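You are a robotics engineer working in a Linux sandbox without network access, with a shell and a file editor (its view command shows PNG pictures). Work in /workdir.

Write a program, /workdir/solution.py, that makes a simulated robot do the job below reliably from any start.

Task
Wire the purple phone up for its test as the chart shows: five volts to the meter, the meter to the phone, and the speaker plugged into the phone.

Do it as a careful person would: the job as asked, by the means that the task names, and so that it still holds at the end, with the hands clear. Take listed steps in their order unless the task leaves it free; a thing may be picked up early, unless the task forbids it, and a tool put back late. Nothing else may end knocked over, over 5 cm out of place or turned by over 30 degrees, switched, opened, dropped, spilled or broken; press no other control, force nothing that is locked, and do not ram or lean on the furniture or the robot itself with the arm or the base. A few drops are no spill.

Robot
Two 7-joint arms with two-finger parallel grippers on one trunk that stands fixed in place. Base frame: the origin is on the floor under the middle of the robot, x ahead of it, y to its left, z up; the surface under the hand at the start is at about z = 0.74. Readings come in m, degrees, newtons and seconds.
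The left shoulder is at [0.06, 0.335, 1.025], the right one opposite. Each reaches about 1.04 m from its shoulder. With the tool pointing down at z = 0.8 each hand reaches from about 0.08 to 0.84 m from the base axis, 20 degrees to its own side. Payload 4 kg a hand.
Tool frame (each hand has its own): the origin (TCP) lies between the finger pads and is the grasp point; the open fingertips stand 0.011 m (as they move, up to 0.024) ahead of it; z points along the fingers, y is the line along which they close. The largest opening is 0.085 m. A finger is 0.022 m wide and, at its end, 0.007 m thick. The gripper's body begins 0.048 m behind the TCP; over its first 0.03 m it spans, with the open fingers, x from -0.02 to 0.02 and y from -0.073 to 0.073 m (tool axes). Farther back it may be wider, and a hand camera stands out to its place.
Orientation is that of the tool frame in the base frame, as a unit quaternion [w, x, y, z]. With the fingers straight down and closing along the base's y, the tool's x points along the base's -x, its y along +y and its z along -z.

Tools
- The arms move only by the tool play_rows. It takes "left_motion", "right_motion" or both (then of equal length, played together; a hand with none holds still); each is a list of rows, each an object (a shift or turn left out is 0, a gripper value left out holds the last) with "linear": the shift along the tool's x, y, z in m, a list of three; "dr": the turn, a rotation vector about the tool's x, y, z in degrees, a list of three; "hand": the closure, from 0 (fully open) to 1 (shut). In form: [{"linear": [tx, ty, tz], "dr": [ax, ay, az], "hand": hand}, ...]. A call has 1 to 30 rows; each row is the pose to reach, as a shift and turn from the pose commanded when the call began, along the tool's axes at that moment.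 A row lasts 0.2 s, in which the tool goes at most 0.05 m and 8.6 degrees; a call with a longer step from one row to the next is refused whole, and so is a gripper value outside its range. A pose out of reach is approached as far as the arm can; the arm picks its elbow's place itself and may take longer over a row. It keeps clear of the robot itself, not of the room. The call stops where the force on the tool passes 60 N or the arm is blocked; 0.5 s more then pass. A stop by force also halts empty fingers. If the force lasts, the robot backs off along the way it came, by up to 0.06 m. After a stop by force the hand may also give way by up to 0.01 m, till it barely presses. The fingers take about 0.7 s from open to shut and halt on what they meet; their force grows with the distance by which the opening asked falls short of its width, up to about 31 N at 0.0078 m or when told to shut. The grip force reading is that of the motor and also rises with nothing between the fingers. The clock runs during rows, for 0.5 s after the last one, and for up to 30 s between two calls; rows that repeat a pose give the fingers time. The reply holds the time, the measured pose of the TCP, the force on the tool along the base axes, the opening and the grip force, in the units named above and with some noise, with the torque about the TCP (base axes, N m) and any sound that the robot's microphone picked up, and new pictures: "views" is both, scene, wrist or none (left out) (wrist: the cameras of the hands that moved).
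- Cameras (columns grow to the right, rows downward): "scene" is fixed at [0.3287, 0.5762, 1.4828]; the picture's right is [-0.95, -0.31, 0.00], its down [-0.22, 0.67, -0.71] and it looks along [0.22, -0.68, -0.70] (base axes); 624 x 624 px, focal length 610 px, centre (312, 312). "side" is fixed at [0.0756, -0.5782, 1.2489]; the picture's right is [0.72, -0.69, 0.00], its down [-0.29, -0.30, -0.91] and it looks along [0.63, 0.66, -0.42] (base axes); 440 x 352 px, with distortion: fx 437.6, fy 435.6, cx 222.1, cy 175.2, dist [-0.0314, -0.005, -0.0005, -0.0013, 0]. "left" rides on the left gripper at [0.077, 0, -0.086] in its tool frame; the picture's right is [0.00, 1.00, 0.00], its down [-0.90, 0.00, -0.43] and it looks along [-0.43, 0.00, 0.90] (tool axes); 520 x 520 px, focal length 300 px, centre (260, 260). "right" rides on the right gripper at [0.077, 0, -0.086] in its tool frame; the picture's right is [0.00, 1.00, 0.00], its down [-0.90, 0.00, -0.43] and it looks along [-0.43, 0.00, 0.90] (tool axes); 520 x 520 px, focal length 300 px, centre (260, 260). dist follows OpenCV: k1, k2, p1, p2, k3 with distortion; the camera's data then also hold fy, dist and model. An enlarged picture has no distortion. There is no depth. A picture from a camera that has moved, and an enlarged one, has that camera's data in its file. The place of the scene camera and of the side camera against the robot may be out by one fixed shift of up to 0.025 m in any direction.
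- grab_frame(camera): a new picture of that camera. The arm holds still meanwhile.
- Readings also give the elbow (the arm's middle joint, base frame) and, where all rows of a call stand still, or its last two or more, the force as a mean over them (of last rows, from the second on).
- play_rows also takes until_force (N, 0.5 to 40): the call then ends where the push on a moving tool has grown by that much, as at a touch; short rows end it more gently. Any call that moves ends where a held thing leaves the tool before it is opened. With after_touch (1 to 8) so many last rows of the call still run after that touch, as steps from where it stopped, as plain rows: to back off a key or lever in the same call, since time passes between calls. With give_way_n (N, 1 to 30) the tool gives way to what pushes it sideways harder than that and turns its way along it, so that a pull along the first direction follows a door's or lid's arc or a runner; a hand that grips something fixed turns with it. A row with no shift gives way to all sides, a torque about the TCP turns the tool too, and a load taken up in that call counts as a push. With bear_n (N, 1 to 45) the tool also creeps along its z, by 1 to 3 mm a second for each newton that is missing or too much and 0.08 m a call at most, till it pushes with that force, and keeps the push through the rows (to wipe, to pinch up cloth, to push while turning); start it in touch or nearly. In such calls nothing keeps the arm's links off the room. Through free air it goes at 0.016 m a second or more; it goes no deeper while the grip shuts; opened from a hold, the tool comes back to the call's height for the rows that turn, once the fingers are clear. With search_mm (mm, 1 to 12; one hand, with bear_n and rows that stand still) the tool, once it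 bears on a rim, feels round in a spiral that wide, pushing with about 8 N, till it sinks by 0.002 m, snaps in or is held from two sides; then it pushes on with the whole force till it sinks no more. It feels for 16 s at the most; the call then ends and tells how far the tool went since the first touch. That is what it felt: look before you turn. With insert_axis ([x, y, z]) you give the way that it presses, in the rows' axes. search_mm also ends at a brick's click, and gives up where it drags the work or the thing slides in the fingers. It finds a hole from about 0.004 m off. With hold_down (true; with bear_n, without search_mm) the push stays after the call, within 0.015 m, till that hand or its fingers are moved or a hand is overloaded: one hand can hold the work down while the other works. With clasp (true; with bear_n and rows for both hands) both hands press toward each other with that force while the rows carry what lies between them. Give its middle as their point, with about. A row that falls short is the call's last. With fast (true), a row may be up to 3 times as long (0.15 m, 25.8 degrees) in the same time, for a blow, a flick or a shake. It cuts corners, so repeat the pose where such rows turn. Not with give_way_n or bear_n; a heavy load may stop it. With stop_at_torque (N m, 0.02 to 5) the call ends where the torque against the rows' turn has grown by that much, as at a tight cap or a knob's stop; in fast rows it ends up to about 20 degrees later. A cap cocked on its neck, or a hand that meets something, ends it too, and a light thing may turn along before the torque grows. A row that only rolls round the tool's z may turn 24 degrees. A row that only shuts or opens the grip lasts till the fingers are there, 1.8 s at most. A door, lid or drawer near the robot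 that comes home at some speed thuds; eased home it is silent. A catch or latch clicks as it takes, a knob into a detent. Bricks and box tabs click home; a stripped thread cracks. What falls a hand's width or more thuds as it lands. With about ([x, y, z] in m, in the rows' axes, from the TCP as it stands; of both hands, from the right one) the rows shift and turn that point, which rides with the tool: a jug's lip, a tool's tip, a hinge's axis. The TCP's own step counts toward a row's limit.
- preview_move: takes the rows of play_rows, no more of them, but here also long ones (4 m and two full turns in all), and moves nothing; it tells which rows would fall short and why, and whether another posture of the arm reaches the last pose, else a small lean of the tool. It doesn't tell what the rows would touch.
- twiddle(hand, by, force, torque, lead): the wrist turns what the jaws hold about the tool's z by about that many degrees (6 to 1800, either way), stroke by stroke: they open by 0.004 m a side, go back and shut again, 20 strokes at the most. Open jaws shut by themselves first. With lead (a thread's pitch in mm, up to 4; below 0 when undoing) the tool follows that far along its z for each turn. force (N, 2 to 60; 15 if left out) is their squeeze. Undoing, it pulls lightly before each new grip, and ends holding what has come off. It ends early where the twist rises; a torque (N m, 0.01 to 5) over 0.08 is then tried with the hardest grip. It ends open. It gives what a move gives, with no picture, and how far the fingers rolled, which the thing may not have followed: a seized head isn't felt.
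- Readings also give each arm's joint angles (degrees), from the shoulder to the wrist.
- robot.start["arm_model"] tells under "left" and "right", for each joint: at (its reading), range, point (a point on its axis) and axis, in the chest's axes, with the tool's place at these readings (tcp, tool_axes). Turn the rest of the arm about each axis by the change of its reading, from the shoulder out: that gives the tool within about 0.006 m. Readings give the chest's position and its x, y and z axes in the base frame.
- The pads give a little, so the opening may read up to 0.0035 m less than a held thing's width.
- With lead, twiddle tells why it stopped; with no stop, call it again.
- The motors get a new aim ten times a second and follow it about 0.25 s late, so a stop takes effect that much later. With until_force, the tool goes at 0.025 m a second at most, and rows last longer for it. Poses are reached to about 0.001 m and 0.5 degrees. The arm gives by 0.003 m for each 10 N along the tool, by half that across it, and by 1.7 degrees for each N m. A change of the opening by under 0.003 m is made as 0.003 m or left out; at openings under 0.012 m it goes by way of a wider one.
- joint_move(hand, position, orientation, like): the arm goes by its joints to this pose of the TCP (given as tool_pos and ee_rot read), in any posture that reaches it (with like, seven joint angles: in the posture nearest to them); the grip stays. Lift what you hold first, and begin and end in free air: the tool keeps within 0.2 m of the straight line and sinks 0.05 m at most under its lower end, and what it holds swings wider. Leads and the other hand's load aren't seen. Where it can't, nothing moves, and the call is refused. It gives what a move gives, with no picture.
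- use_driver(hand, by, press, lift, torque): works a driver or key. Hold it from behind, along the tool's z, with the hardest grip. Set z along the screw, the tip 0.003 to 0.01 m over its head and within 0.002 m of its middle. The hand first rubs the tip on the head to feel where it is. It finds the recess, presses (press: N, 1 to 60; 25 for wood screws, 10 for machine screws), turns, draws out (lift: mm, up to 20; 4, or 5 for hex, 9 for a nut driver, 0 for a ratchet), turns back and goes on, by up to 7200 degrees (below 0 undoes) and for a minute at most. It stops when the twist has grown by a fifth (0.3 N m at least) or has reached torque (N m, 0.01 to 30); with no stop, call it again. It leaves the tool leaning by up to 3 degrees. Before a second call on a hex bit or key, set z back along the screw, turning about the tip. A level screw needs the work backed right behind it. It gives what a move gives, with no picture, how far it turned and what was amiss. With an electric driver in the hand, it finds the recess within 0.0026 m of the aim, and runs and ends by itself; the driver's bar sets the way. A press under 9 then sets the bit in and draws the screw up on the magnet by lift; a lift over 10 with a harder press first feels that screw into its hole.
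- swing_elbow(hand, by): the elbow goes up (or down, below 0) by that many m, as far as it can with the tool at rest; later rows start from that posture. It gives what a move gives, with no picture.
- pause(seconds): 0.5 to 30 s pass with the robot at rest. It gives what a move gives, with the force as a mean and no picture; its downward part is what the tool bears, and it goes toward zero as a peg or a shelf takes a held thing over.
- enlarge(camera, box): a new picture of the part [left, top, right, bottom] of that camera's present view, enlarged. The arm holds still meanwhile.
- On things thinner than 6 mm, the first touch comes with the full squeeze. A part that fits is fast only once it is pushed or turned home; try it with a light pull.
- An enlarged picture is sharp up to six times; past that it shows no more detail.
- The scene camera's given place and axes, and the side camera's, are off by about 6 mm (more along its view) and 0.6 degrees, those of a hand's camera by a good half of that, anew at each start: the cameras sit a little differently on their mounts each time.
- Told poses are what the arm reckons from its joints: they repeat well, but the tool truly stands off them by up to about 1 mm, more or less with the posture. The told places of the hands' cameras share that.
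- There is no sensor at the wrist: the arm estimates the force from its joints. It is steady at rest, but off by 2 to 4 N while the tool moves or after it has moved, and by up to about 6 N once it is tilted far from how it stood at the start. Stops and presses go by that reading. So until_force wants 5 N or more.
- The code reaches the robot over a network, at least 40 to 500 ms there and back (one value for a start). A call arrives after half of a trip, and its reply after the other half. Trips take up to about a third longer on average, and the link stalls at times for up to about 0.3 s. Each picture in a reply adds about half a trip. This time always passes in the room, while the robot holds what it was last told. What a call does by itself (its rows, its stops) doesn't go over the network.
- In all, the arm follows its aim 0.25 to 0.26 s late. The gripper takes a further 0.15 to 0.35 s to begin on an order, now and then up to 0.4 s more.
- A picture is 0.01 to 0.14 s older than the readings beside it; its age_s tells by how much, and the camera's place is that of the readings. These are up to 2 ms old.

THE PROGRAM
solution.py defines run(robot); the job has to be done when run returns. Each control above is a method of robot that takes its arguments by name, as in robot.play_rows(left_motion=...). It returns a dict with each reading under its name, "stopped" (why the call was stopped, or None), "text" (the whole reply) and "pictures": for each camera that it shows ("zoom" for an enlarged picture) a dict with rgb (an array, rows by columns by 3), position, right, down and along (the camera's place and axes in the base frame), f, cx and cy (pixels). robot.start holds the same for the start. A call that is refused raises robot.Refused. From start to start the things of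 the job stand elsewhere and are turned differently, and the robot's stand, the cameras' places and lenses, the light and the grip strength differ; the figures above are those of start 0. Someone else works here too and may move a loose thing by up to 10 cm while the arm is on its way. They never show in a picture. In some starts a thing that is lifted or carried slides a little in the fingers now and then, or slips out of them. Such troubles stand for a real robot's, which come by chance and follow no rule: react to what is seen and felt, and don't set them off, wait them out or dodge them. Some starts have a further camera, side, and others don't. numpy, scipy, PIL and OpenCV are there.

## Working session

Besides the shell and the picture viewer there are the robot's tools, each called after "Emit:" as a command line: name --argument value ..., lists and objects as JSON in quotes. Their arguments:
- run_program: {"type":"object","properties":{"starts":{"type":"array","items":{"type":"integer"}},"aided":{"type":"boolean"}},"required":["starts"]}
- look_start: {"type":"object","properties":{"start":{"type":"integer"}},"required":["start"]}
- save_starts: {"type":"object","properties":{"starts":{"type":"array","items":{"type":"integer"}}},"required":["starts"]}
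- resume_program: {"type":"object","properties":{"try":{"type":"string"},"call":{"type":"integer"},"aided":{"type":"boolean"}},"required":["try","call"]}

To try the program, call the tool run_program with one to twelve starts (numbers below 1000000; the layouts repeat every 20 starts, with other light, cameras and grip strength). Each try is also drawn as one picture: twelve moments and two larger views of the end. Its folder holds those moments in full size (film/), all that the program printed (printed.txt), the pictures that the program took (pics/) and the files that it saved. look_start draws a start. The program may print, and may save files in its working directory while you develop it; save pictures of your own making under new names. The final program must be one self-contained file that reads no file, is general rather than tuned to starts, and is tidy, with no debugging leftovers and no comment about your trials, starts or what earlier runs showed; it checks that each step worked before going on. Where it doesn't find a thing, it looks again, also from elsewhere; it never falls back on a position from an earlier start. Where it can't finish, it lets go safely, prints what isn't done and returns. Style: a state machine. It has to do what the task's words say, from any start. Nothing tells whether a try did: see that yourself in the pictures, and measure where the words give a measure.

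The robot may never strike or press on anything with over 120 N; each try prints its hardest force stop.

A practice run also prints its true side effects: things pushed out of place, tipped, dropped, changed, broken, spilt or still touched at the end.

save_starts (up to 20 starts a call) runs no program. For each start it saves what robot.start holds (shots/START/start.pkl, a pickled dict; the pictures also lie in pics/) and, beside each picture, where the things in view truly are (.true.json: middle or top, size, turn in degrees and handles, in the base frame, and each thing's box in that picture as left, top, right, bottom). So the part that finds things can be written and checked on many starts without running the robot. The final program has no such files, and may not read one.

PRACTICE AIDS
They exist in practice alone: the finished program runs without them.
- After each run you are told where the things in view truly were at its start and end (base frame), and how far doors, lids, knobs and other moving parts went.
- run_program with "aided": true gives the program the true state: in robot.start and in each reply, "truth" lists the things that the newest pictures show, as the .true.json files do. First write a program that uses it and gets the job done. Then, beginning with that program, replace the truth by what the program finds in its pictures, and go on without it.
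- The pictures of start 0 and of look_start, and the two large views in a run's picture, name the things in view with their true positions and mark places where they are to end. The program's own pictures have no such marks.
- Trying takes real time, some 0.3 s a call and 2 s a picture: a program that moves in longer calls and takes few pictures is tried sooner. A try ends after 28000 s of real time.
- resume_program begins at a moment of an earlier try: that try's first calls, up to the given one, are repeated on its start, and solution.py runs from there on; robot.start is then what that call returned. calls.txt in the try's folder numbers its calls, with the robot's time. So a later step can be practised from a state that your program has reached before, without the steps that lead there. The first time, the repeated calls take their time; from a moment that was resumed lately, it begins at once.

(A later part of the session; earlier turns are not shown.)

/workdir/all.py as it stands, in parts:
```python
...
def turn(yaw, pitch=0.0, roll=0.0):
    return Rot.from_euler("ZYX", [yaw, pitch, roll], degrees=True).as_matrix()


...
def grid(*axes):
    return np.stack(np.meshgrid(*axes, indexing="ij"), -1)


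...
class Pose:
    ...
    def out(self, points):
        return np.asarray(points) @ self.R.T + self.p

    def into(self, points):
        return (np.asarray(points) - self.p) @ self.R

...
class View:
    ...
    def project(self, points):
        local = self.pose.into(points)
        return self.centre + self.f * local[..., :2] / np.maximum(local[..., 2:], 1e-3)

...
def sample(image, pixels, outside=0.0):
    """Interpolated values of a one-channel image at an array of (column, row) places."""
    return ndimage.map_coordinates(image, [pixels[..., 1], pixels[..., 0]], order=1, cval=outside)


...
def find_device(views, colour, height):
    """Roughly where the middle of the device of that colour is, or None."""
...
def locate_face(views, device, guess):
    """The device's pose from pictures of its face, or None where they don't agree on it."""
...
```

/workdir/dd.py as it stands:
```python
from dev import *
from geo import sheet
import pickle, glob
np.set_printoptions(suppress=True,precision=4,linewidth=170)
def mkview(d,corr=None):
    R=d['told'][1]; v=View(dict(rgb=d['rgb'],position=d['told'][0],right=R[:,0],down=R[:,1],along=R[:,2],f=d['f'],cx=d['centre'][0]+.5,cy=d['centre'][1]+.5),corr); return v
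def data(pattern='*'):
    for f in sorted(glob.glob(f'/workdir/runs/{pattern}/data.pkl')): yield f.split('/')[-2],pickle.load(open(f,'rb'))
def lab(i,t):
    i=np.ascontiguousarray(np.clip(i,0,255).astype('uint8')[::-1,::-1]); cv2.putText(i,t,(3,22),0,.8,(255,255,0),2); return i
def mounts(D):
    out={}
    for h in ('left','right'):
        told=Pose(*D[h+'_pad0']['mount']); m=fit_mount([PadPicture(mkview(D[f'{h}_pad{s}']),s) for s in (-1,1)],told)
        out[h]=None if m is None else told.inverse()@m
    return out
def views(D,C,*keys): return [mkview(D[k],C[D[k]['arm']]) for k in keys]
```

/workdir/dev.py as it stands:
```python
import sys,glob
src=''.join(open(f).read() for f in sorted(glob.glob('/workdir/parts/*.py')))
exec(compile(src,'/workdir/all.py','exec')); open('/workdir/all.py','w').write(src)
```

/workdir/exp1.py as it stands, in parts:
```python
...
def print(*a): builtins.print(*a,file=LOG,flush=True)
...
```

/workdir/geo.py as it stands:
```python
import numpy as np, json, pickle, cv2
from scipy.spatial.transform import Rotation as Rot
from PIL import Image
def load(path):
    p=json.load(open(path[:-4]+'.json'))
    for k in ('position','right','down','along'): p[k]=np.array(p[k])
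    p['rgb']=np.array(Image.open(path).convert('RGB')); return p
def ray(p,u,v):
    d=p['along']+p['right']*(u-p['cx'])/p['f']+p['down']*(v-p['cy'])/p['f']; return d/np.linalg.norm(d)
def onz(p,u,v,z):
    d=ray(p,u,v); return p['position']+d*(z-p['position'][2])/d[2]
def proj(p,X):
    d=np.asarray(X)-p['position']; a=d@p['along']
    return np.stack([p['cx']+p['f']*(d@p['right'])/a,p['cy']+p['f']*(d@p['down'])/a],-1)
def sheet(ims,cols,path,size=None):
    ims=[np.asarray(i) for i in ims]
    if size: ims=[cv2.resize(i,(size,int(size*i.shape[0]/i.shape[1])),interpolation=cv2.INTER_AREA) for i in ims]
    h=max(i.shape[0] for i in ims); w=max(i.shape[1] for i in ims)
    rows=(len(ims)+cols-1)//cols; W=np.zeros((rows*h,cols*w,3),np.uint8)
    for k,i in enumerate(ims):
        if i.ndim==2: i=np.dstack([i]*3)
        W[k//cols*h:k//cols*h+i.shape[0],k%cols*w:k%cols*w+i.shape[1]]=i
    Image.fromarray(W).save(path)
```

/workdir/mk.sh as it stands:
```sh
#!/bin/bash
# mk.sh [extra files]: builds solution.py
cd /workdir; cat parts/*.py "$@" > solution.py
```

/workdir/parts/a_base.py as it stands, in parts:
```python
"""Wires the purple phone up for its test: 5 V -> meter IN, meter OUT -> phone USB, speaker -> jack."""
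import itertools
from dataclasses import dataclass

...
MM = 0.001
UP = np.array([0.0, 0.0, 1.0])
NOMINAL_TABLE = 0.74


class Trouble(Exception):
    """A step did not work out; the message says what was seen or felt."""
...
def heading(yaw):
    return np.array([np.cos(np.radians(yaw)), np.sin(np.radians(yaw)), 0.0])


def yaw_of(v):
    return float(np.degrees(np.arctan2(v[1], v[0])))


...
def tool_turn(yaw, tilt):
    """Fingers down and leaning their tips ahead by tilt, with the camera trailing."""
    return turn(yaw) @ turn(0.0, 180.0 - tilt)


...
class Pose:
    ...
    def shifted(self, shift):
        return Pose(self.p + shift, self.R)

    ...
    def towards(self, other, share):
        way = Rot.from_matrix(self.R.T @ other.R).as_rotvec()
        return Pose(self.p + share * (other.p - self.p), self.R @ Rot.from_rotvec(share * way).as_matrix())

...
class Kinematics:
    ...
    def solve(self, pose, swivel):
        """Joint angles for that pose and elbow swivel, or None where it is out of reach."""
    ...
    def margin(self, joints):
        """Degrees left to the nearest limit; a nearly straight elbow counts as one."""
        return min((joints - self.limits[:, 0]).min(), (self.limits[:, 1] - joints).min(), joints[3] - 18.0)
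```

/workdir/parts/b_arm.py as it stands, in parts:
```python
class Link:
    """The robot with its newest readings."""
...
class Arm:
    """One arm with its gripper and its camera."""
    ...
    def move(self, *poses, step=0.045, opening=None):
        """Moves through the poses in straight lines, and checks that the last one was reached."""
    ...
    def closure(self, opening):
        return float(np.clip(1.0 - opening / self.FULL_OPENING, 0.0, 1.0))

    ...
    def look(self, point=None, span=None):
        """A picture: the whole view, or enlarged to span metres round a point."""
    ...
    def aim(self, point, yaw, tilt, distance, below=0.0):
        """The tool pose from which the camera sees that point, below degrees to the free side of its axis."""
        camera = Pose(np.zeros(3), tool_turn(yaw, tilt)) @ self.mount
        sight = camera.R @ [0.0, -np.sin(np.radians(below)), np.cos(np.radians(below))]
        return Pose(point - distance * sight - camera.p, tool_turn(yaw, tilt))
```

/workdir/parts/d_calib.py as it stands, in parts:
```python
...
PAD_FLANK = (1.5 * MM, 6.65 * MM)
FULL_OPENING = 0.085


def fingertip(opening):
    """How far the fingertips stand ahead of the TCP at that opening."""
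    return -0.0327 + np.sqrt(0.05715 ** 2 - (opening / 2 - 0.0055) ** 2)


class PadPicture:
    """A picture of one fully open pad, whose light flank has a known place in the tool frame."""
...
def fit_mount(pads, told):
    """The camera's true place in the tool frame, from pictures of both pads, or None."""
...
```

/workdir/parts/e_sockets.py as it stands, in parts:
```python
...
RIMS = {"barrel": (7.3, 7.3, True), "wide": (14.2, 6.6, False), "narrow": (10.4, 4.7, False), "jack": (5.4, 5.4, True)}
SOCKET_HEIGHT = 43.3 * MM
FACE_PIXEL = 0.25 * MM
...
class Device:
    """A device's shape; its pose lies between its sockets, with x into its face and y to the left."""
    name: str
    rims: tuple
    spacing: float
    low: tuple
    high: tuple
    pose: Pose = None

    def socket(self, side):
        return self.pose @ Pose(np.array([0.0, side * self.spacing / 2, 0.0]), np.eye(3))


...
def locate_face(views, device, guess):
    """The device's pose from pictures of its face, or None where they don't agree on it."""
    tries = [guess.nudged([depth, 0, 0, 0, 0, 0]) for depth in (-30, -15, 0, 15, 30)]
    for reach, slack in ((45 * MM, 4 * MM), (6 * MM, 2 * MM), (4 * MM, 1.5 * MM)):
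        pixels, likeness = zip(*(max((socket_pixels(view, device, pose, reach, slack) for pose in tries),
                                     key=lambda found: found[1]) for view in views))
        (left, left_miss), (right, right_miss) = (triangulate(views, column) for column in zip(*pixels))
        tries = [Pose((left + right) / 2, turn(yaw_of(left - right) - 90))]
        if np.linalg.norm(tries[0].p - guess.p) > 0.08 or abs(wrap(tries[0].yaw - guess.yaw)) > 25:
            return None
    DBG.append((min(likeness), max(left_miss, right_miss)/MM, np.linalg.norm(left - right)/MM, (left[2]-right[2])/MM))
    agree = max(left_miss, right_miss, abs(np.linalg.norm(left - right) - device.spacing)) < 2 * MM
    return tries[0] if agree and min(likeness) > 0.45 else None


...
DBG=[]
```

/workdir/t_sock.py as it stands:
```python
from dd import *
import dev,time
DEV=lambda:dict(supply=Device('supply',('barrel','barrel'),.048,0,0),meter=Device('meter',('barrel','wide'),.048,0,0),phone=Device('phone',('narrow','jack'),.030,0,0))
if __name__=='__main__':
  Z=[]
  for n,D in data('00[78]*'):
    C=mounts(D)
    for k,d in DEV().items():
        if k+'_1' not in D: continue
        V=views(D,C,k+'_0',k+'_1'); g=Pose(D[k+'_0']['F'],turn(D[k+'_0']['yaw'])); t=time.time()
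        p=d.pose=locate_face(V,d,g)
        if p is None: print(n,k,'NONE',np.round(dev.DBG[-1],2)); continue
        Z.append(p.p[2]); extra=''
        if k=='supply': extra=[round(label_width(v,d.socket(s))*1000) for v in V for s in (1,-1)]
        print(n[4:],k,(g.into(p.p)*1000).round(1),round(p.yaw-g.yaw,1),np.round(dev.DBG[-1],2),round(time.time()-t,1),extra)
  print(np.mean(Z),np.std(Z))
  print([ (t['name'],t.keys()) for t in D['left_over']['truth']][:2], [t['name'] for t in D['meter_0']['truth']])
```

View /workdir/v/a.png

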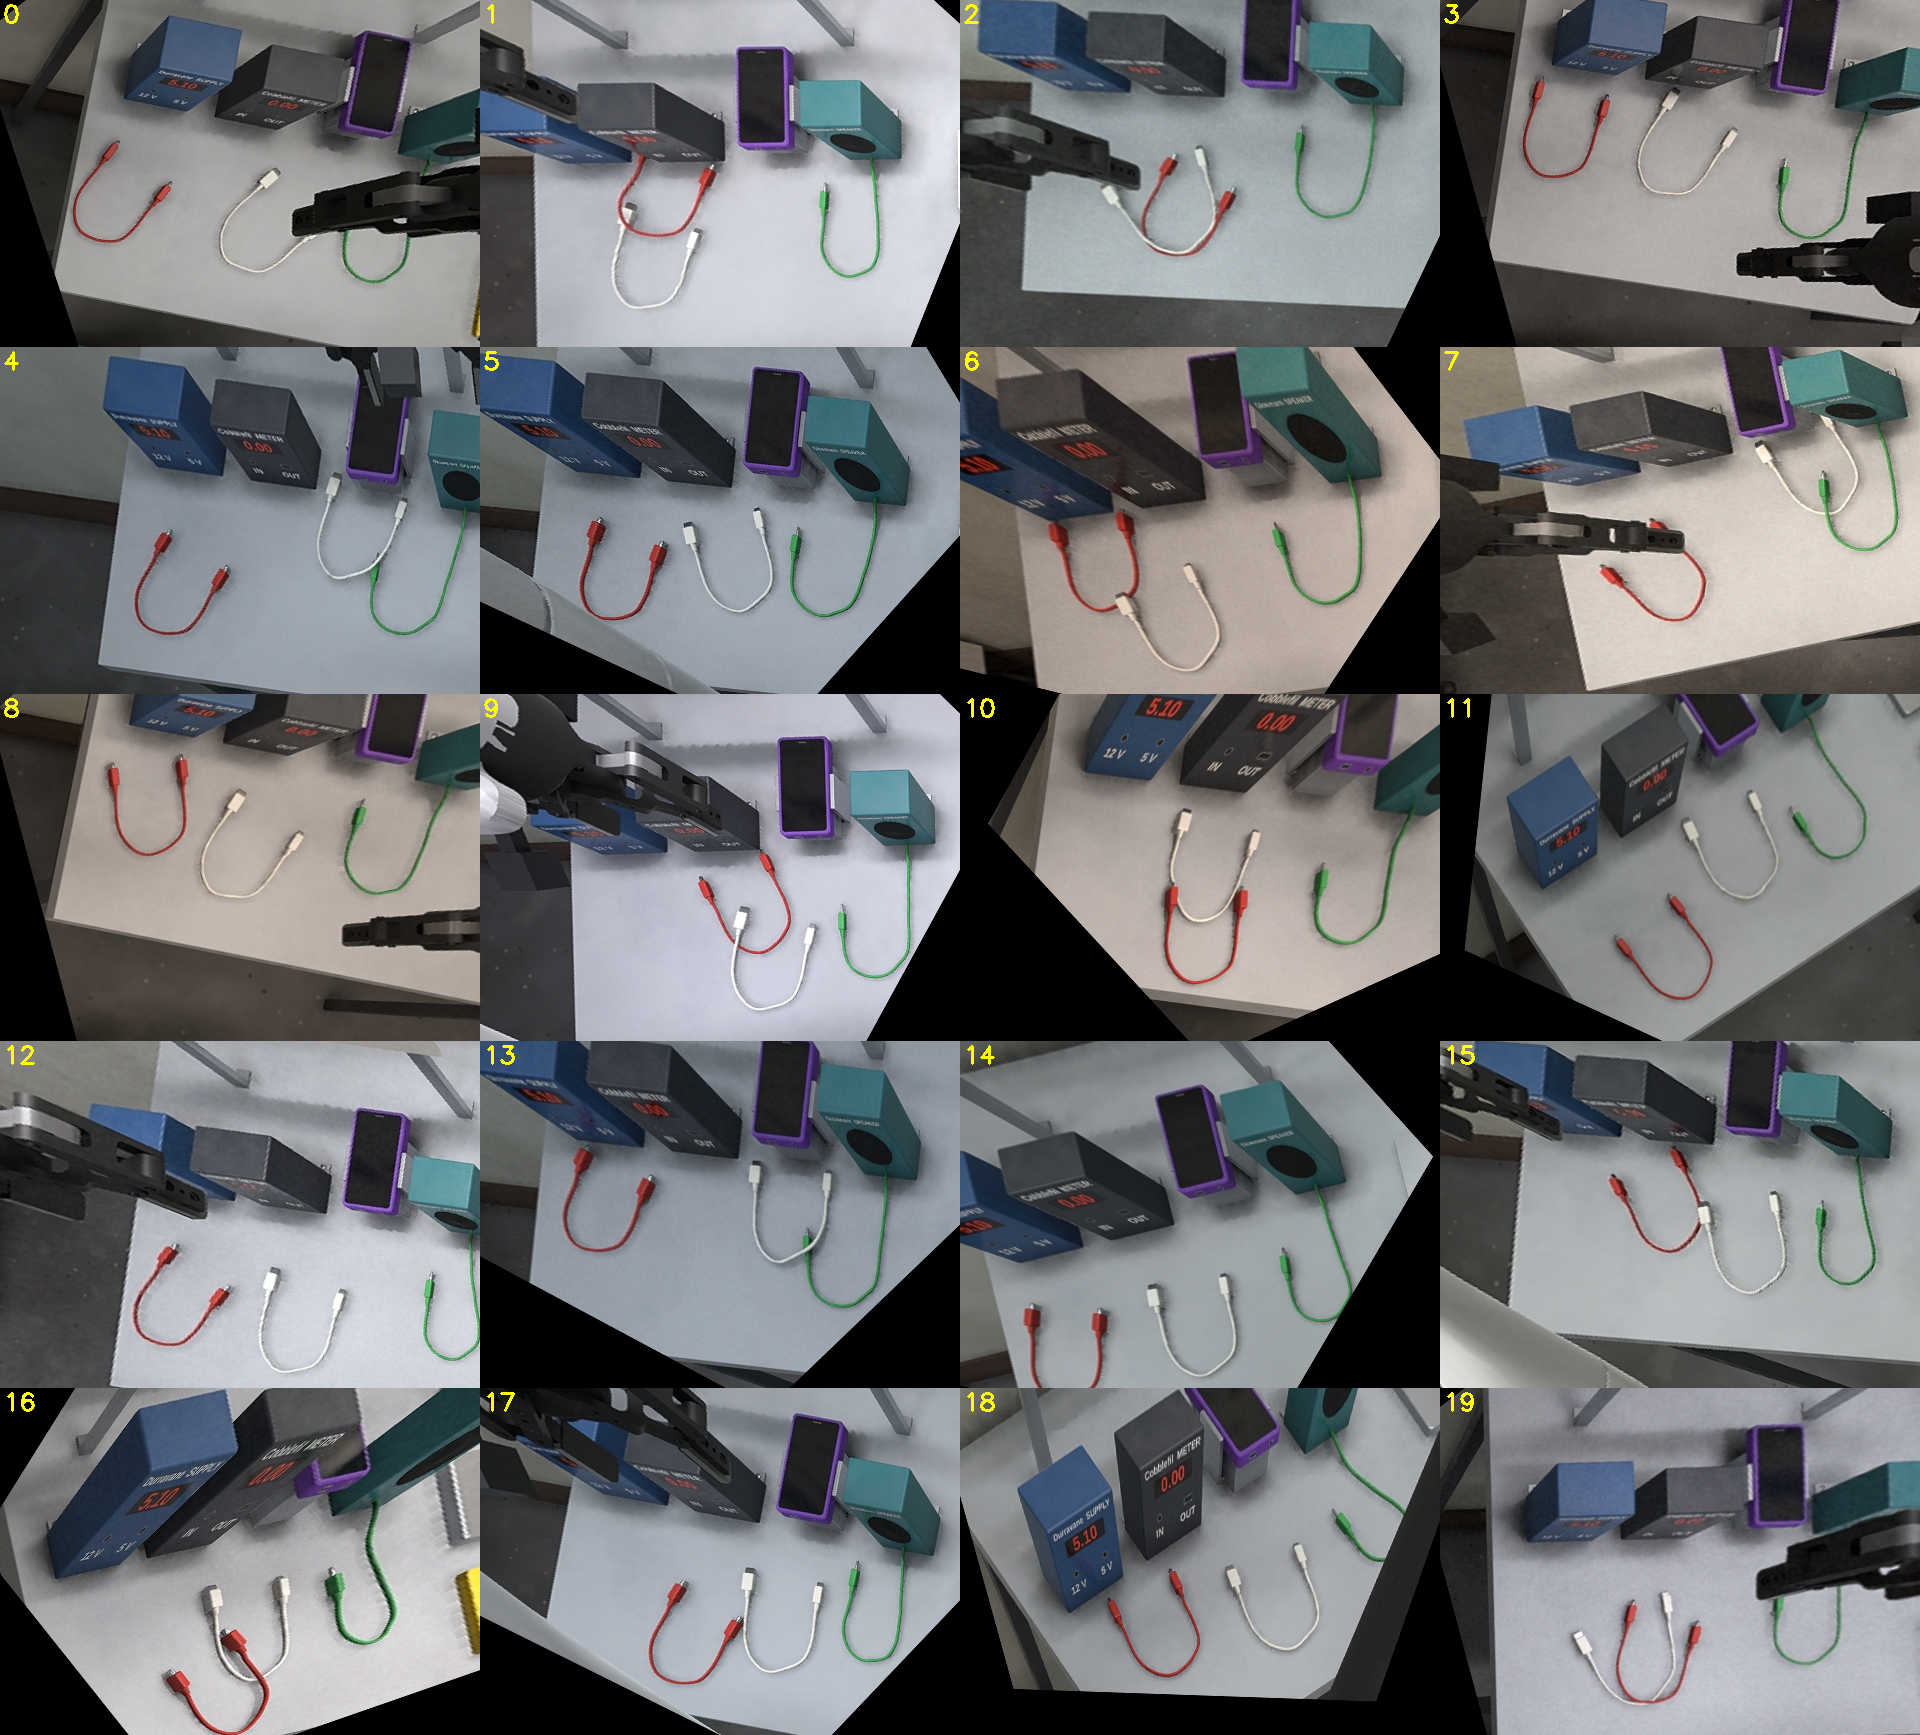

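```bash
cd /workdir && python - <<'E'
from t_sock import *
ims=[]
for n,D in data('00[78]*'):
    C=mounts(D); P={}
    for k,d in DEV().items():
        P[k]=locate_face(views(D,C,k+'_0',k+'_1'),d,Pose(D[k+'_0']['F'],turn(D[k+'_0']['yaw'])))
    B=Pose(P['meter'].p*[1,1,0]+[0,0,.74],turn(np.mean([p.yaw for p in P.values()])))
    V=views(D,C,'left_over','right_over')
    c=[B.into(find_device(V,k,.785))[:2]*1000 for k in ('blue','purple','teal')]
    print(n[4:],B.p[:2],round(B.yaw,1),(B.into(P['supply'].p)*1000).round(1),(B.into(P['phone'].p)*1000).round(1),np.round(c).tolist())
    if n[9:] in ('1','8','18','5'):
        g=grid(np.arange(.2,-.4,-.001),np.arange(.35,-.55,-.001)); X=B.out(np.dstack([g,np.zeros(g.shape[:2])])); im=0
        for v,half in zip(V,(g[...,1]>-.1,g[...,1]<=-.1)):
            u=v.project(X).astype('float32'); im=im+cv2.remap(v.rgb,u[...,0],u[...,1],cv2.INTER_LINEAR)*half[...,None]
        im=im.clip(0,255).astype('uint8'); im[::100,::4]=(255,0,255); im[::4,50::100]=(255,0,255); ims.append(im)
sheet(ims,2,'v/a.png')
E
```

```text
start1 [0.5531 0.0823] 0.5 [ -0.9 139.9  40.5] [   1.7 -147.9   42.2] [[38.0, 142.0], [53.0, -142.0], [39.0, -280.0]]
start8 [0.7113 0.0509] -10.8 [ -0.1 139.6  44.1] [   1.  -148.9   42.9] [[45.0, 161.0], [62.0, -146.0], [43.0, -275.0]]
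start10 [0.6618 0.0634] -7.4 [  1.1 140.   43.3] [  -1.2 -147.8   42.4] [[48.0, 144.0], [56.0, -144.0], [37.0, -276.0]]
start11 [0.5992 0.089 ] 32.7 [ -0.8 140.   42.4] [   0.  -148.2   42.9] [[41.0, 135.0], [56.0, -143.0], [37.0, -292.0]]
start12 [ 0.5664 -0.0127] -8.4 [  0.2 139.8  41.5] [   0.5 -148.2   43.4] [[43.0, 159.0], [58.0, -144.0], [42.0, -283.0]]
start13 [0.6313 0.0648] -6.3 [  0.4 140.   41.8] [  -0.6 -148.9   42.2] [[44.0, 145.0], [53.0, -140.0], [39.0, -279.0]]
start18 [0.5704 0.0858] 34.1 [  0.9 139.9  41.8] [  -0.8 -148.4   41.9] [[42.0, 135.0], [53.0, -142.0], [36.0, -291.0]]
start2 [0.6738 0.068 ] -2.7 [  0.1 140.1  42.4] [  -1.3 -148.6   43.7] [[45.0, 145.0], [56.0, -146.0], [42.0, -278.0]]
start3 [0.6886 0.0622] -8.2 [  0.6 139.7  42.1] [  -1.2 -149.5   43. ] [[51.0, 155.0], [53.0, -142.0], [42.0, -279.0]]
start4 [ 0.5928 -0.0145] -8.5 [ -0.  139.7  41.6] [  -0.1 -149.1   42.7] [[43.0, 155.0], [56.0, -146.0], [41.0, -284.0]]
start5 [0.5991 0.1011] -6.7 [ -0.1 140.1  41.4] [   0.1 -148.3   42.1] [[41.0, 144.0], [52.0, -144.0], [40.0, -275.0]]
start6 [0.5599 0.1107] 7.7 [ -0.6 139.8  42.7] [   1.  -148.    42.3] [[45.0, 144.0], [59.0, -144.0], [41.0, -280.0]]
start7 [0.6375 0.0345] 11.7 [ -0.2 140.1  42.1] [  -1.2 -147.    43. ] [[44.0, 133.0], [56.0, -144.0], [42.0, -283.0]]
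start9 [0.5514 0.0709] 2.2 [  0.8 140.2  42.3] [  -1.1 -147.6   41.5] [[43.0, 141.0], [57.0, -144.0], [36.0, -279.0]]
```

View /workdir/v/a.png

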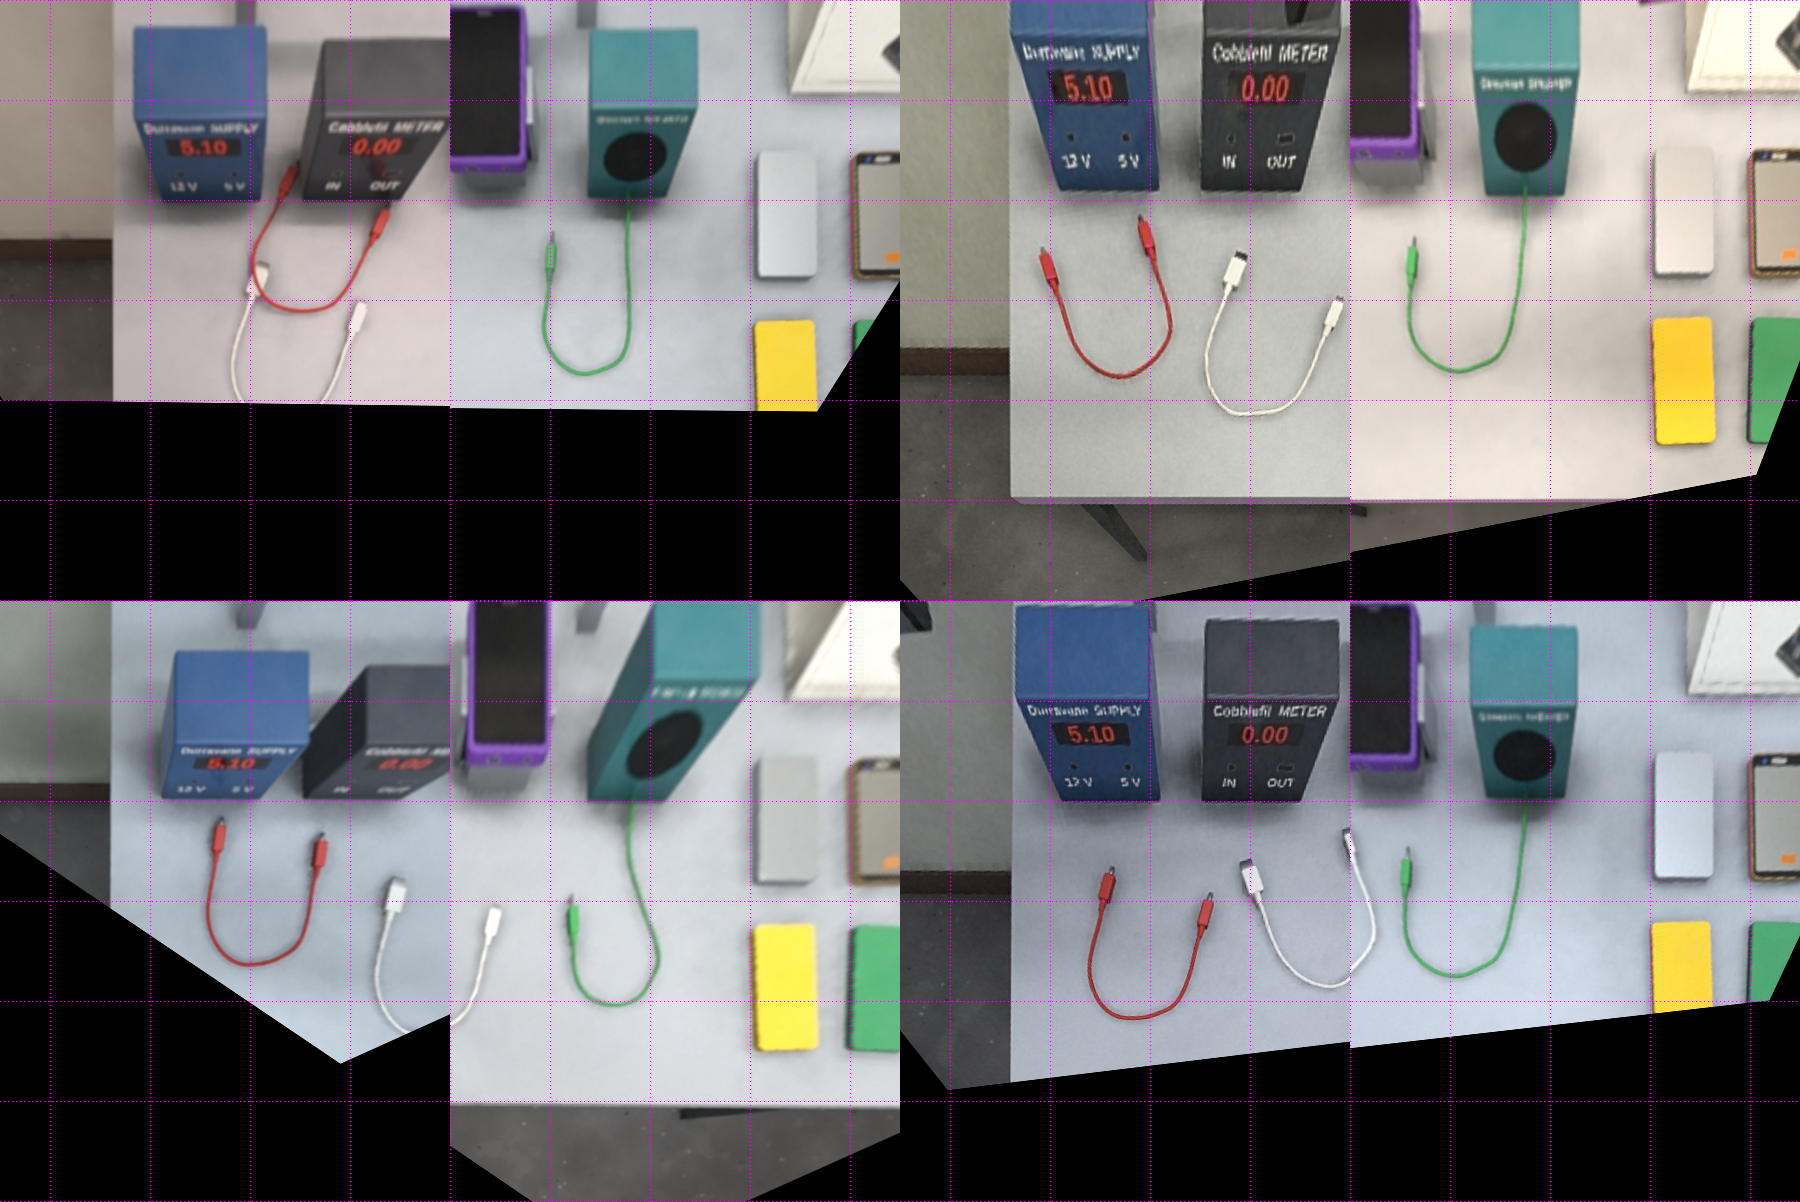

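```bash
cd /workdir && python - <<'E'
s=open('parts/e_sockets.py').read()
s=s.replace('''    DBG.append((min(likeness), max(left_miss, right_miss)/MM, np.linalg.norm(left - right)/MM, (left[2]-right[2])/MM))
''','').replace('DBG=[]\n','').replace('''    """A device's shape; its pose lies between its sockets, with x into its face and y to the left."""
    name: str
    rims: tuple
    spacing: float
    low: tuple
    high: tuple
''','''    """A device with two sockets; its pose lies between them, with x into its face and y to the left."""
    name: str
    rims: tuple
    spacing: float
''').replace('SOCKET_HEIGHT = 43.3 * MM','SOCKET_HEIGHT = 42.7 * MM')
open('parts/e_sockets.py','w').write(s)
s=open('parts/b_arm.py').read()
s=s.replace('    FULL_OPENING = 0.085\n','').replace('self.FULL_OPENING','FULL_OPENING')
open('parts/b_arm.py','w').write(s)
s=open('parts/d_calib.py').read()
s=s.replace('FULL_OPENING = 0.085\n','')
open('parts/d_calib.py','w').write(s)
s=open('parts/a_base.py').read()
s=s.replace('NOMINAL_TABLE = 0.74\n','NOMINAL_TABLE = 0.74\nFULL_OPENING = 0.085\n').replace('import itertools\n','import functools\nimport itertools\n')
open('parts/a_base.py','w').write(s)
E
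sed -i "s/,0,0)/)/g" t_sock.py
cat > parts/f_bench.py <<'E'


# ---------------------------------------------------------------- the bench and what the hand may hit

@functools.lru_cache(maxsize=None)
def hand_points(opening_mm):
    """Points all over the outside of the gripper, its camera and the wrist, in the tool frame."""
    half, tip = opening_mm / 2, fingertip(opening_mm * MM) / MM
    boxes = [(-11, 11, half, half + 7, tip - 39, tip), (-7.5, 7.5, half, half + 13, tip - 39, tip - 6),
             (-7.5, 7.5, half, half + 20, tip - 39, tip - 24), (-14, 14, half, half + 32, tip - 62, tip - 37),
             (-20, 20, 0, 73, -95, -38), (-37, 37, 0, 37, -160, -95), (-54, -28, 0, 16, -120, -82),
             (35, 105, 0, 25, -125, -78), (35, 80, 0, 45, -175, -120), (-55, 55, 0, 55, -300, -160)]
    points = []
    for box in boxes:
        spacing = 6 if box[4] > -70 else 15
        block = grid(*(np.linspace(a, b, int((b - a) / spacing) + 2) for a, b in zip(box[::2], box[1::2])))
        skin = np.ones(block.shape[:3], bool)
        skin[1:-1, 1:-1, 1:-1] = False
        points += [block[skin], block[skin] * [1, -1, 1]]
    return np.concatenate(points) * MM


class Bench:
    """The row of devices. Its frame lies on the table under the meter's sockets, x into the faces, y to the left."""

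    def __init__(self, supply, meter, phone):
        devices = (supply, meter, phone)
        height = np.mean([device.pose.p[2] for device in devices])
        facing = turn(yaw_of(supply.pose.p - phone.pose.p) - 90)
        for device in devices:
            device.pose = Pose(np.r_[device.pose.p[:2], height], facing)
        self.pose = meter.pose.shifted(-SOCKET_HEIGHT * UP)
        left, right = (self.pose.into(device.pose.p)[1] / MM for device in (supply, phone))
        self.boxes = MM * np.array([
            [[0, left - 48, 0], [72, left + 48, 101]],          # supply
            [[0, -48, 0], [72, 48, 101]],                       # meter
            [[0, right - 32, 35], [137, right + 38, 51]],       # phone
            [[9, right - 38, 0], [130, right + 44, 47]],        # its stand
            [[0, right - 168, 0], [62, right - 86, 96]],        # speaker
            [[150, -450, 0], [200, 300, 480]]])                 # chart

    @property
    def yaw(self):
        return self.pose.yaw

    def at(self, x, y, z=0.0):
        return self.pose.out([x, y, z])

    def distance(self, points):
        """From each point to the nearest device; below zero inside one."""
        local = self.pose.into(points)[..., None, :]
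        beyond = np.maximum(self.boxes[:, 0] - local, local - self.boxes[:, 1])
        return (np.linalg.norm(np.maximum(beyond, 0), axis=-1) + np.minimum(beyond.max(-1), 0)).min(-1)

    def clearance(self, tool, opening):
        return self.distance(tool.out(hand_points(round(opening / MM)))).min()

    def hides(self, camera, points):
        """Which of the points lie behind or in a device, as seen from that place."""
        start, hidden = self.pose.into(camera), np.zeros(points.shape[:-1], bool)
        way = self.pose.into(points) - start
        way[np.abs(way) < 1e-9] = 1e-9
        for low, high in self.boxes:
            first, second = (low - 2 * MM - start) / way, (high + 2 * MM - start) / way
            hidden |= np.minimum(first, second).max(-1) < np.minimum(np.maximum(first, second).min(-1), 1.0)
        return hidden
E
cat > parts/m_cell.py <<'E'


# ---------------------------------------------------------------- both arms at the bench

class Cell:
    """Moves the arms about the bench, one at a time, and finds the devices."""

    SWIVEL = 45.0
    SAFE_HEIGHT = 0.16

    def __init__(self, robot):
        self.link = Link(robot)
        self.left, self.right = self.arms = [Arm(self.link, name) for name in ("left", "right")]
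        self.supply = Device("supply", ("barrel", "barrel"), 48 * MM)
        self.meter = Device("meter", ("barrel", "wide"), 48 * MM)
        self.phone = Device("phone", ("narrow", "jack"), 30 * MM)
        self.bench = None

    @property
    def table(self):
        return self.bench.pose.p[2] if self.bench else NOMINAL_TABLE

    def reach(self, arm, *poses):
        """The fewest degrees that any joint keeps from its limit at those poses; -1 if out of reach."""
        solutions = [arm.model.solve(pose, self.SWIVEL) for pose in poses]
        return min(-1.0 if joints is None else arm.model.margin(joints) for joints in solutions)

    def take_posture(self, arm, pose):
        joints = arm.model.solve(pose, self.SWIVEL)
        if joints is None:
            raise Trouble(f"the {arm.name} arm has no posture for its aim")
        arm.take_posture(pose, joints)

    def travel(self, arm, goal, opening=None):
        """Takes the empty hand to goal, over the devices where they are in the way."""
        start, widest = arm.pose, max(arm.opening, opening or 0.0)
        line = [start.towards(goal, share) for share in np.linspace(0, 1, 9)]
        lowest = min(start.p[2], goal.p[2]) - self.table
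        if lowest >= self.SAFE_HEIGHT - 5 * MM or (self.bench and lowest > 0.075 and
                                                   all(self.bench.clearance(pose, widest) > 0.012 for pose in line)):
            arm.move(goal, opening=opening)
            return
        above = [pose.shifted(UP * max(self.table + self.SAFE_HEIGHT - pose.p[2], 0.0)) for pose in (start, goal)]
        if opening is not None and opening > arm.opening + 3 * MM:
            arm.move(above[0])
            above = above[1:]
        arm.move(*above, goal, opening=opening)

    def park(self, arm):
        pose = Pose(np.array([0.34, arm.model.side * 0.38, 1.05]), tool_turn(-10 * arm.model.side, 10))
        if np.linalg.norm(arm.pose.p - pose.p) > 0.02:
            self.travel(arm, pose, FULL_OPENING)

    def use(self, arm):
        """Gets the other arm out of this one's way."""
        self.park(self.right if arm is self.left else self.left)
        return arm

    def calibrate(self, arm):
        for turned in (0, 25, -25):
            if turned:
                arm.move(Pose(arm.pose.p, tool_turn(turned, 0)), opening=FULL_OPENING)
            pads = [PadPicture(arm.look(arm.pose.out([0.008, side * 0.046, -0.008]), 0.05), side) for side in (-1, 1)]
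            mount = fit_mount(pads, arm.told_mount)
            if mount:
                arm.mount = mount
                return
        print(f"The {arm.name} camera is used as told: its pads weren't seen clearly.")

    def find_row(self):
        """Rough poses of the supply, the meter and the phone."""
        views = []
        for x, y, tilt in ((0.40, 0.18, 20), (0.34, 0.22, 10), (0.46, 0.15, 30)):
            for arm in self.arms:
                self.travel(arm, Pose(np.array([x, arm.model.side * y, 1.05]), tool_turn(0, tilt)), FULL_OPENING)
                views.append(arm.look())
            supply, phone, speaker = (find_device(views, colour, NOMINAL_TABLE + SOCKET_HEIGHT)
                                      for colour in ("blue", "purple", "teal"))
            if supply is not None and phone is not None:
                yaw = yaw_of(supply - (phone - 0.014 * heading(0) if speaker is None else speaker)) - 90
                supply, phone = supply - 0.043 * heading(yaw), phone - 0.056 * heading(yaw)
                return [Pose(point, turn(yaw)) for point in (supply, (supply + phone) / 2, phone)]
        raise Trouble("the supply and the phone weren't both seen")

    def measure(self, arm, device, guess):
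        """Finds the device's sockets, and returns the pictures that showed them."""
        for swing, tilt, distance, span in ((20, 22, 0.21, 0.15), (14, 30, 0.23, 0.19), (26, 15, 0.24, 0.24)):
            views = []
            for side in (1, -1):
                self.travel(arm, arm.aim(guess.p, guess.yaw + side * swing, tilt, distance))
                views.append(arm.look(guess.p, span))
            device.pose = locate_face(views, device, guess)
            if device.pose:
                return views
        raise Trouble(f"the sockets of the {device.name} weren't found")

    def survey_pose(self, arm, shift=0.0):
        facing = tool_turn(self.bench.yaw, 0)
        return Pose(self.bench.at(-0.20, -0.04 + shift, 0.42) - facing @ arm.mount.p, facing)
E
cat > exp2.py <<'E'

import pickle,builtins
LOG=open('log.txt','w')
def print(*a): builtins.print(*a,file=LOG,flush=True)
def run(robot):
    c=Cell(robot); L,R=c.arms; D={}; link=c.link
    def keep(tag,arm,v):
        D[tag]=dict(arm=arm.name,rgb=v.rgb.astype(np.uint8),told=(v.pose.p,v.pose.R),f=v.f,centre=v.centre,tool=(arm.pose.p,arm.pose.R),opening=arm.opening,truth=link.reply.get('truth')); return v
    try:
        for a in c.arms:
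            c.take_posture(a,Pose(np.array([.40,a.model.side*.18,1.05]),tool_turn(0,20))); c.calibrate(a)
        G=c.find_row()
        for a,d,g in zip((L,L,R),(c.supply,c.meter,c.phone),G):
            c.measure(c.use(a),d,g); print(d.name,g.into(d.pose.p),d.pose.p)
        c.bench=B=Bench(c.supply,c.meter,c.phone); D['devices']=[d.pose.p for d in (c.supply,c.meter,c.phone)]
        for a in (R,L):
            c.use(a); P=c.survey_pose(a); print('reach',c.reach(a,P)); c.travel(a,P,.085)
            for k,y in enumerate((.085,-.17)): keep(f'{a.name}_survey{k}',a,a.look(B.at(-.135,y),.38))
            T=robot.grab_frame(camera=a.name)['truth']; D['truth']=T
            for k,t in enumerate(T):
                if 'plug' not in t['name'] or (a is R)!=('narrow' in t['name'] or 'green' in t['name']): continue
                p=np.array(t['centre']); py=t['yaw']+90
                c.travel(a,a.aim(p,B.yaw,0,.26,18),.085); keep(f'top_{k}',a,a.look(p,.1))
                Rt=tool_turn(py,10); corner=p-heading(py)*.0138; corner[2]=.741; H=Pose(corner-Rt@[.011,0,.0245]+UP*.035,Rt)
                print(t['name'],B.clearance(H,.03),c.reach(a,H))
                if B.clearance(H,.03)>.004 and c.reach(a,H)>5:
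                    c.travel(a,H,.03); keep(f'hover_{k}',a,a.look(p,.075)); print('moved',min(np.linalg.norm(p-u['centre']) for u in link.reply['truth'] if u['name']==t['name']))
    except Trouble as e: builtins.print(e)
    finally:
        pickle.dump(D,open('data2.pkl','wb'))
E
./mk.sh exp2.py; python -c "import solution"
```

```text
(no output)
```

Emit:
run_program --starts '[41,44]' --aided true

```text
start 41: the program ran to its end; ended at 64 s after 51 calls; force stops 0; side effects: none; picture: runs/009_start41/film.png
truly, at the start (base frame, m): red lead middle [0.482, 0.136, 0.746]; red barrel plug middle [0.573, 0.147, 0.745], turned -115.0 degrees; red barrel plug middle [0.53, 0.056, 0.745], turned -115.0 degrees; white lead middle [0.378, 0.154, 0.742]; wide white plug middle [0.471, 0.177, 0.744], turned -109.0 degrees; narrow white plug middle [0.435, 0.078, 0.744], turned -109.0 degrees; green lead middle [0.447, -0.164, 0.743]; green jack plug middle [0.499, -0.118, 0.745], turned -94.0 degrees; yellow foam pad middle [0.376, -0.35, 0.744], turned -87.0 degrees; silver pressure plate middle [0.541, -0.347, 0.745], turned -89.0 degrees
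truly, at the end (base frame, m): red lead middle [0.482, 0.136, 0.746]; red barrel plug middle [0.573, 0.147, 0.745], turned -115.0 degrees; red barrel plug middle [0.53, 0.056, 0.745], turned -115.0 degrees; white lead middle [0.378, 0.154, 0.742]; wide white plug middle [0.471, 0.177, 0.744], turned -109.0 degrees; narrow white plug middle [0.435, 0.078, 0.744], turned -109.0 degrees; green lead middle [0.447, -0.164, 0.743]; green jack plug middle [0.499, -0.118, 0.745], turned -94.0 degrees; yellow foam pad middle [0.376, -0.35, 0.744], turned -87.0 degrees; green rubber bed middle [0.377, -0.444, 0.744], turned -91.0 degrees; silver pressure plate middle [0.541, -0.347, 0.745], turned -89.0 degrees; gold phone body middle [0.542, -0.442, 0.744], turned -88.0 degrees; screen press middle [0.468, -0.563, 0.775], turned -89.0 degrees

start 44: the program ran to its end; ended at 77 s after 52 calls; force stops 0; side effects: none; picture: runs/009_start44/film.png
truly, at the start (base frame, m): red lead middle [0.416, 0.161, 0.742]; red barrel plug middle [0.508, 0.162, 0.745], turned -123.0 degrees; red barrel plug middle [0.454, 0.077, 0.745], turned -122.0 degrees; white lead middle [0.495, -0.113, 0.746]; wide white plug middle [0.587, -0.091, 0.744], turned -109.0 degrees; narrow white plug middle [0.552, -0.19, 0.744], turned -109.0 degrees; green lead middle [0.437, -0.223, 0.743]; green jack plug middle [0.467, -0.152, 0.745], turned -101.0 degrees
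truly, at the end (base frame, m): red lead middle [0.416, 0.161, 0.742]; red barrel plug middle [0.508, 0.162, 0.745], turned -123.0 degrees; red barrel plug middle [0.454, 0.077, 0.745], turned -122.0 degrees; white lead middle [0.495, -0.113, 0.746]; wide white plug middle [0.587, -0.091, 0.744], turned -109.0 degrees; narrow white plug middle [0.552, -0.19, 0.744], turned -109.0 degrees; green lead middle [0.437, -0.223, 0.743]; green jack plug middle [0.467, -0.152, 0.745], turned -101.0 degrees; yellow foam pad middle [0.347, -0.413, 0.744], turned -96.0 degrees; green rubber bed middle [0.334, -0.507, 0.744], turned -100.0 degrees; silver pressure plate middle [0.511, -0.438, 0.745], turned -98.0 degrees; gold phone body middle [0.497, -0.532, 0.744], turned -97.0 degrees; screen press middle [0.405, -0.639, 0.775], turned -98.0 degrees
```

```bash
cd /workdir && cat runs/009_start41/log.txt runs/009_start44/log.txt | cut -c1-120; cat >> dd.py <<'E'
def data2(pattern='*'):
    for f in sorted(glob.glob(f'/workdir/runs/{pattern}/data2.pkl')):
        D=pickle.load(open(f,'rb'))
        if 'devices' not in D: continue
        D['bench']=Bench(*(Device('',(),0,Pose(p,np.eye(3))) for p in D['devices']))
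        yield f.split('/')[-2],D
E
python - <<'E'
from dd import *
ims=[]
for n,D in data2():
    for k in D:
        if 'survey' in k or 'top' in k or 'hover' in k: ims.append(lab(D[k]['rgb'],k))
sheet(ims,7,'v/a.png',270)
E
```

```text
supply [-0.00118318 -0.00455658 -0.00164782] [0.55361068 0.22421791 0.78105218]
meter [-0.00181411 -0.00052528 -0.00137425] [0.55549004 0.08414624 0.78132575]
phone [-0.00340125 -0.00482885  0.00101687] [ 0.55654077 -0.06427394  0.78371687]
reach 20.762991015032014
narrow white plug 0.09163942136860544 50.726311261623835
moved 0.0
green jack plug 0.049088337006852764 38.8841639725465
moved 0.0
reach 25.02047761773963
red barrel plug -0.021047512656631476 36.93226383546164
red barrel plug 0.0008466681475531651 48.575632339864626
wide white plug 0.05360341403899582 27.80574947077116
moved 0.0
supply [-0.00424843 -0.01969391 -0.00212568] [0.61482228 0.12410723 0.78057432]
meter [-0.00480765 -0.00670735 -0.00179284] [ 0.59377069 -0.01428713  0.78090716]
phone [-0.00481557 -0.00304234  0.00062295] [ 0.57184807 -0.16197861  0.78332295]
reach 21.94468263131489
narrow white plug 0.0036216494666949837 44.38521510359823
green jack plug 0.09625211392089288 31.154149141027233
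moved 0.0
reach 19.57668804456921
red barrel plug 0.08434979304294615 35.68675472957301
moved 0.0
red barrel plug 0.11737052460079928 33.41832480431867
moved 0.0
wide white plug -0.016580728560575138 45.590337104357616
```

View /workdir/v/a.png

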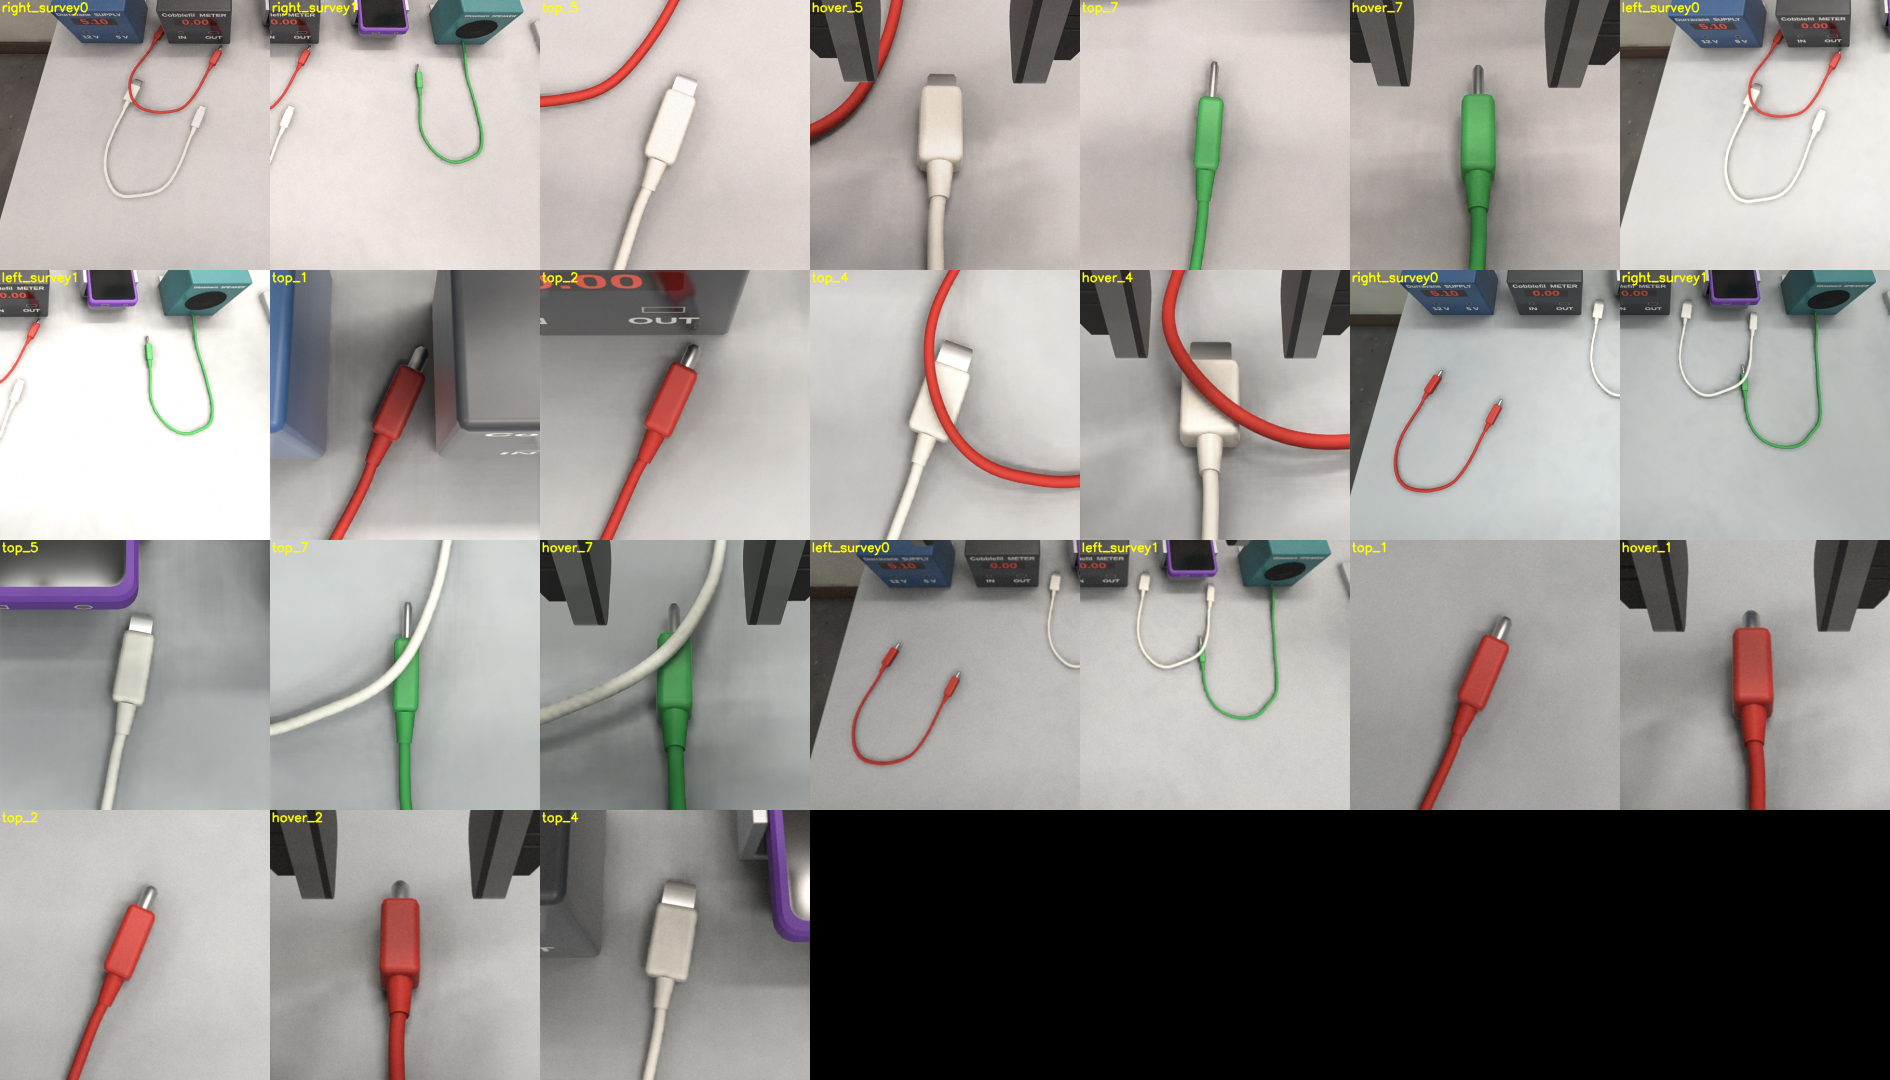

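```bash
cd /workdir && cat > exp3.py <<'E'

def run(robot):
    c=Cell(robot); L,R=c.arms
    c.bench=B=Bench(*(Device('',(),0,Pose(np.array(p),np.eye(3))) for p in ([0.5536,0.2242,0.782],[0.5555,0.0841,0.782],[0.5565,-0.0643,0.782])))
    a=c.use(L); c.take_posture(a,c.survey_pose(a)); X=B.at(-.2,-.04)+np.random.uniform(-.01,.01,(50,3))*[1,1,0]
    def show(tag,v): print(tag,'bench',sample(v.rgb[...,1],v.project(X)).mean().round(),'mean',v.rgb.mean().round(),'pct',np.percentile(v.rgb.mean(2),[5,50,95,99.5]).round())
    for y in (.085,.085,-.17,-.17,-.17,.085,None,None,-.17):
        show(y,a.look() if y is None else a.look(B.at(-.135,y),.38))
    for x,y,s in ((-.2,-.04,.1),(-.2,-.04,.2),(-.2,.04,.25),(-.2,-.12,.25),(-.1,-.04,.3),(-.1,-.04,.45)): show((x,y,s),a.look(B.at(x,y),s))
E
./mk.sh exp3.py
```

```text
(no output)
```

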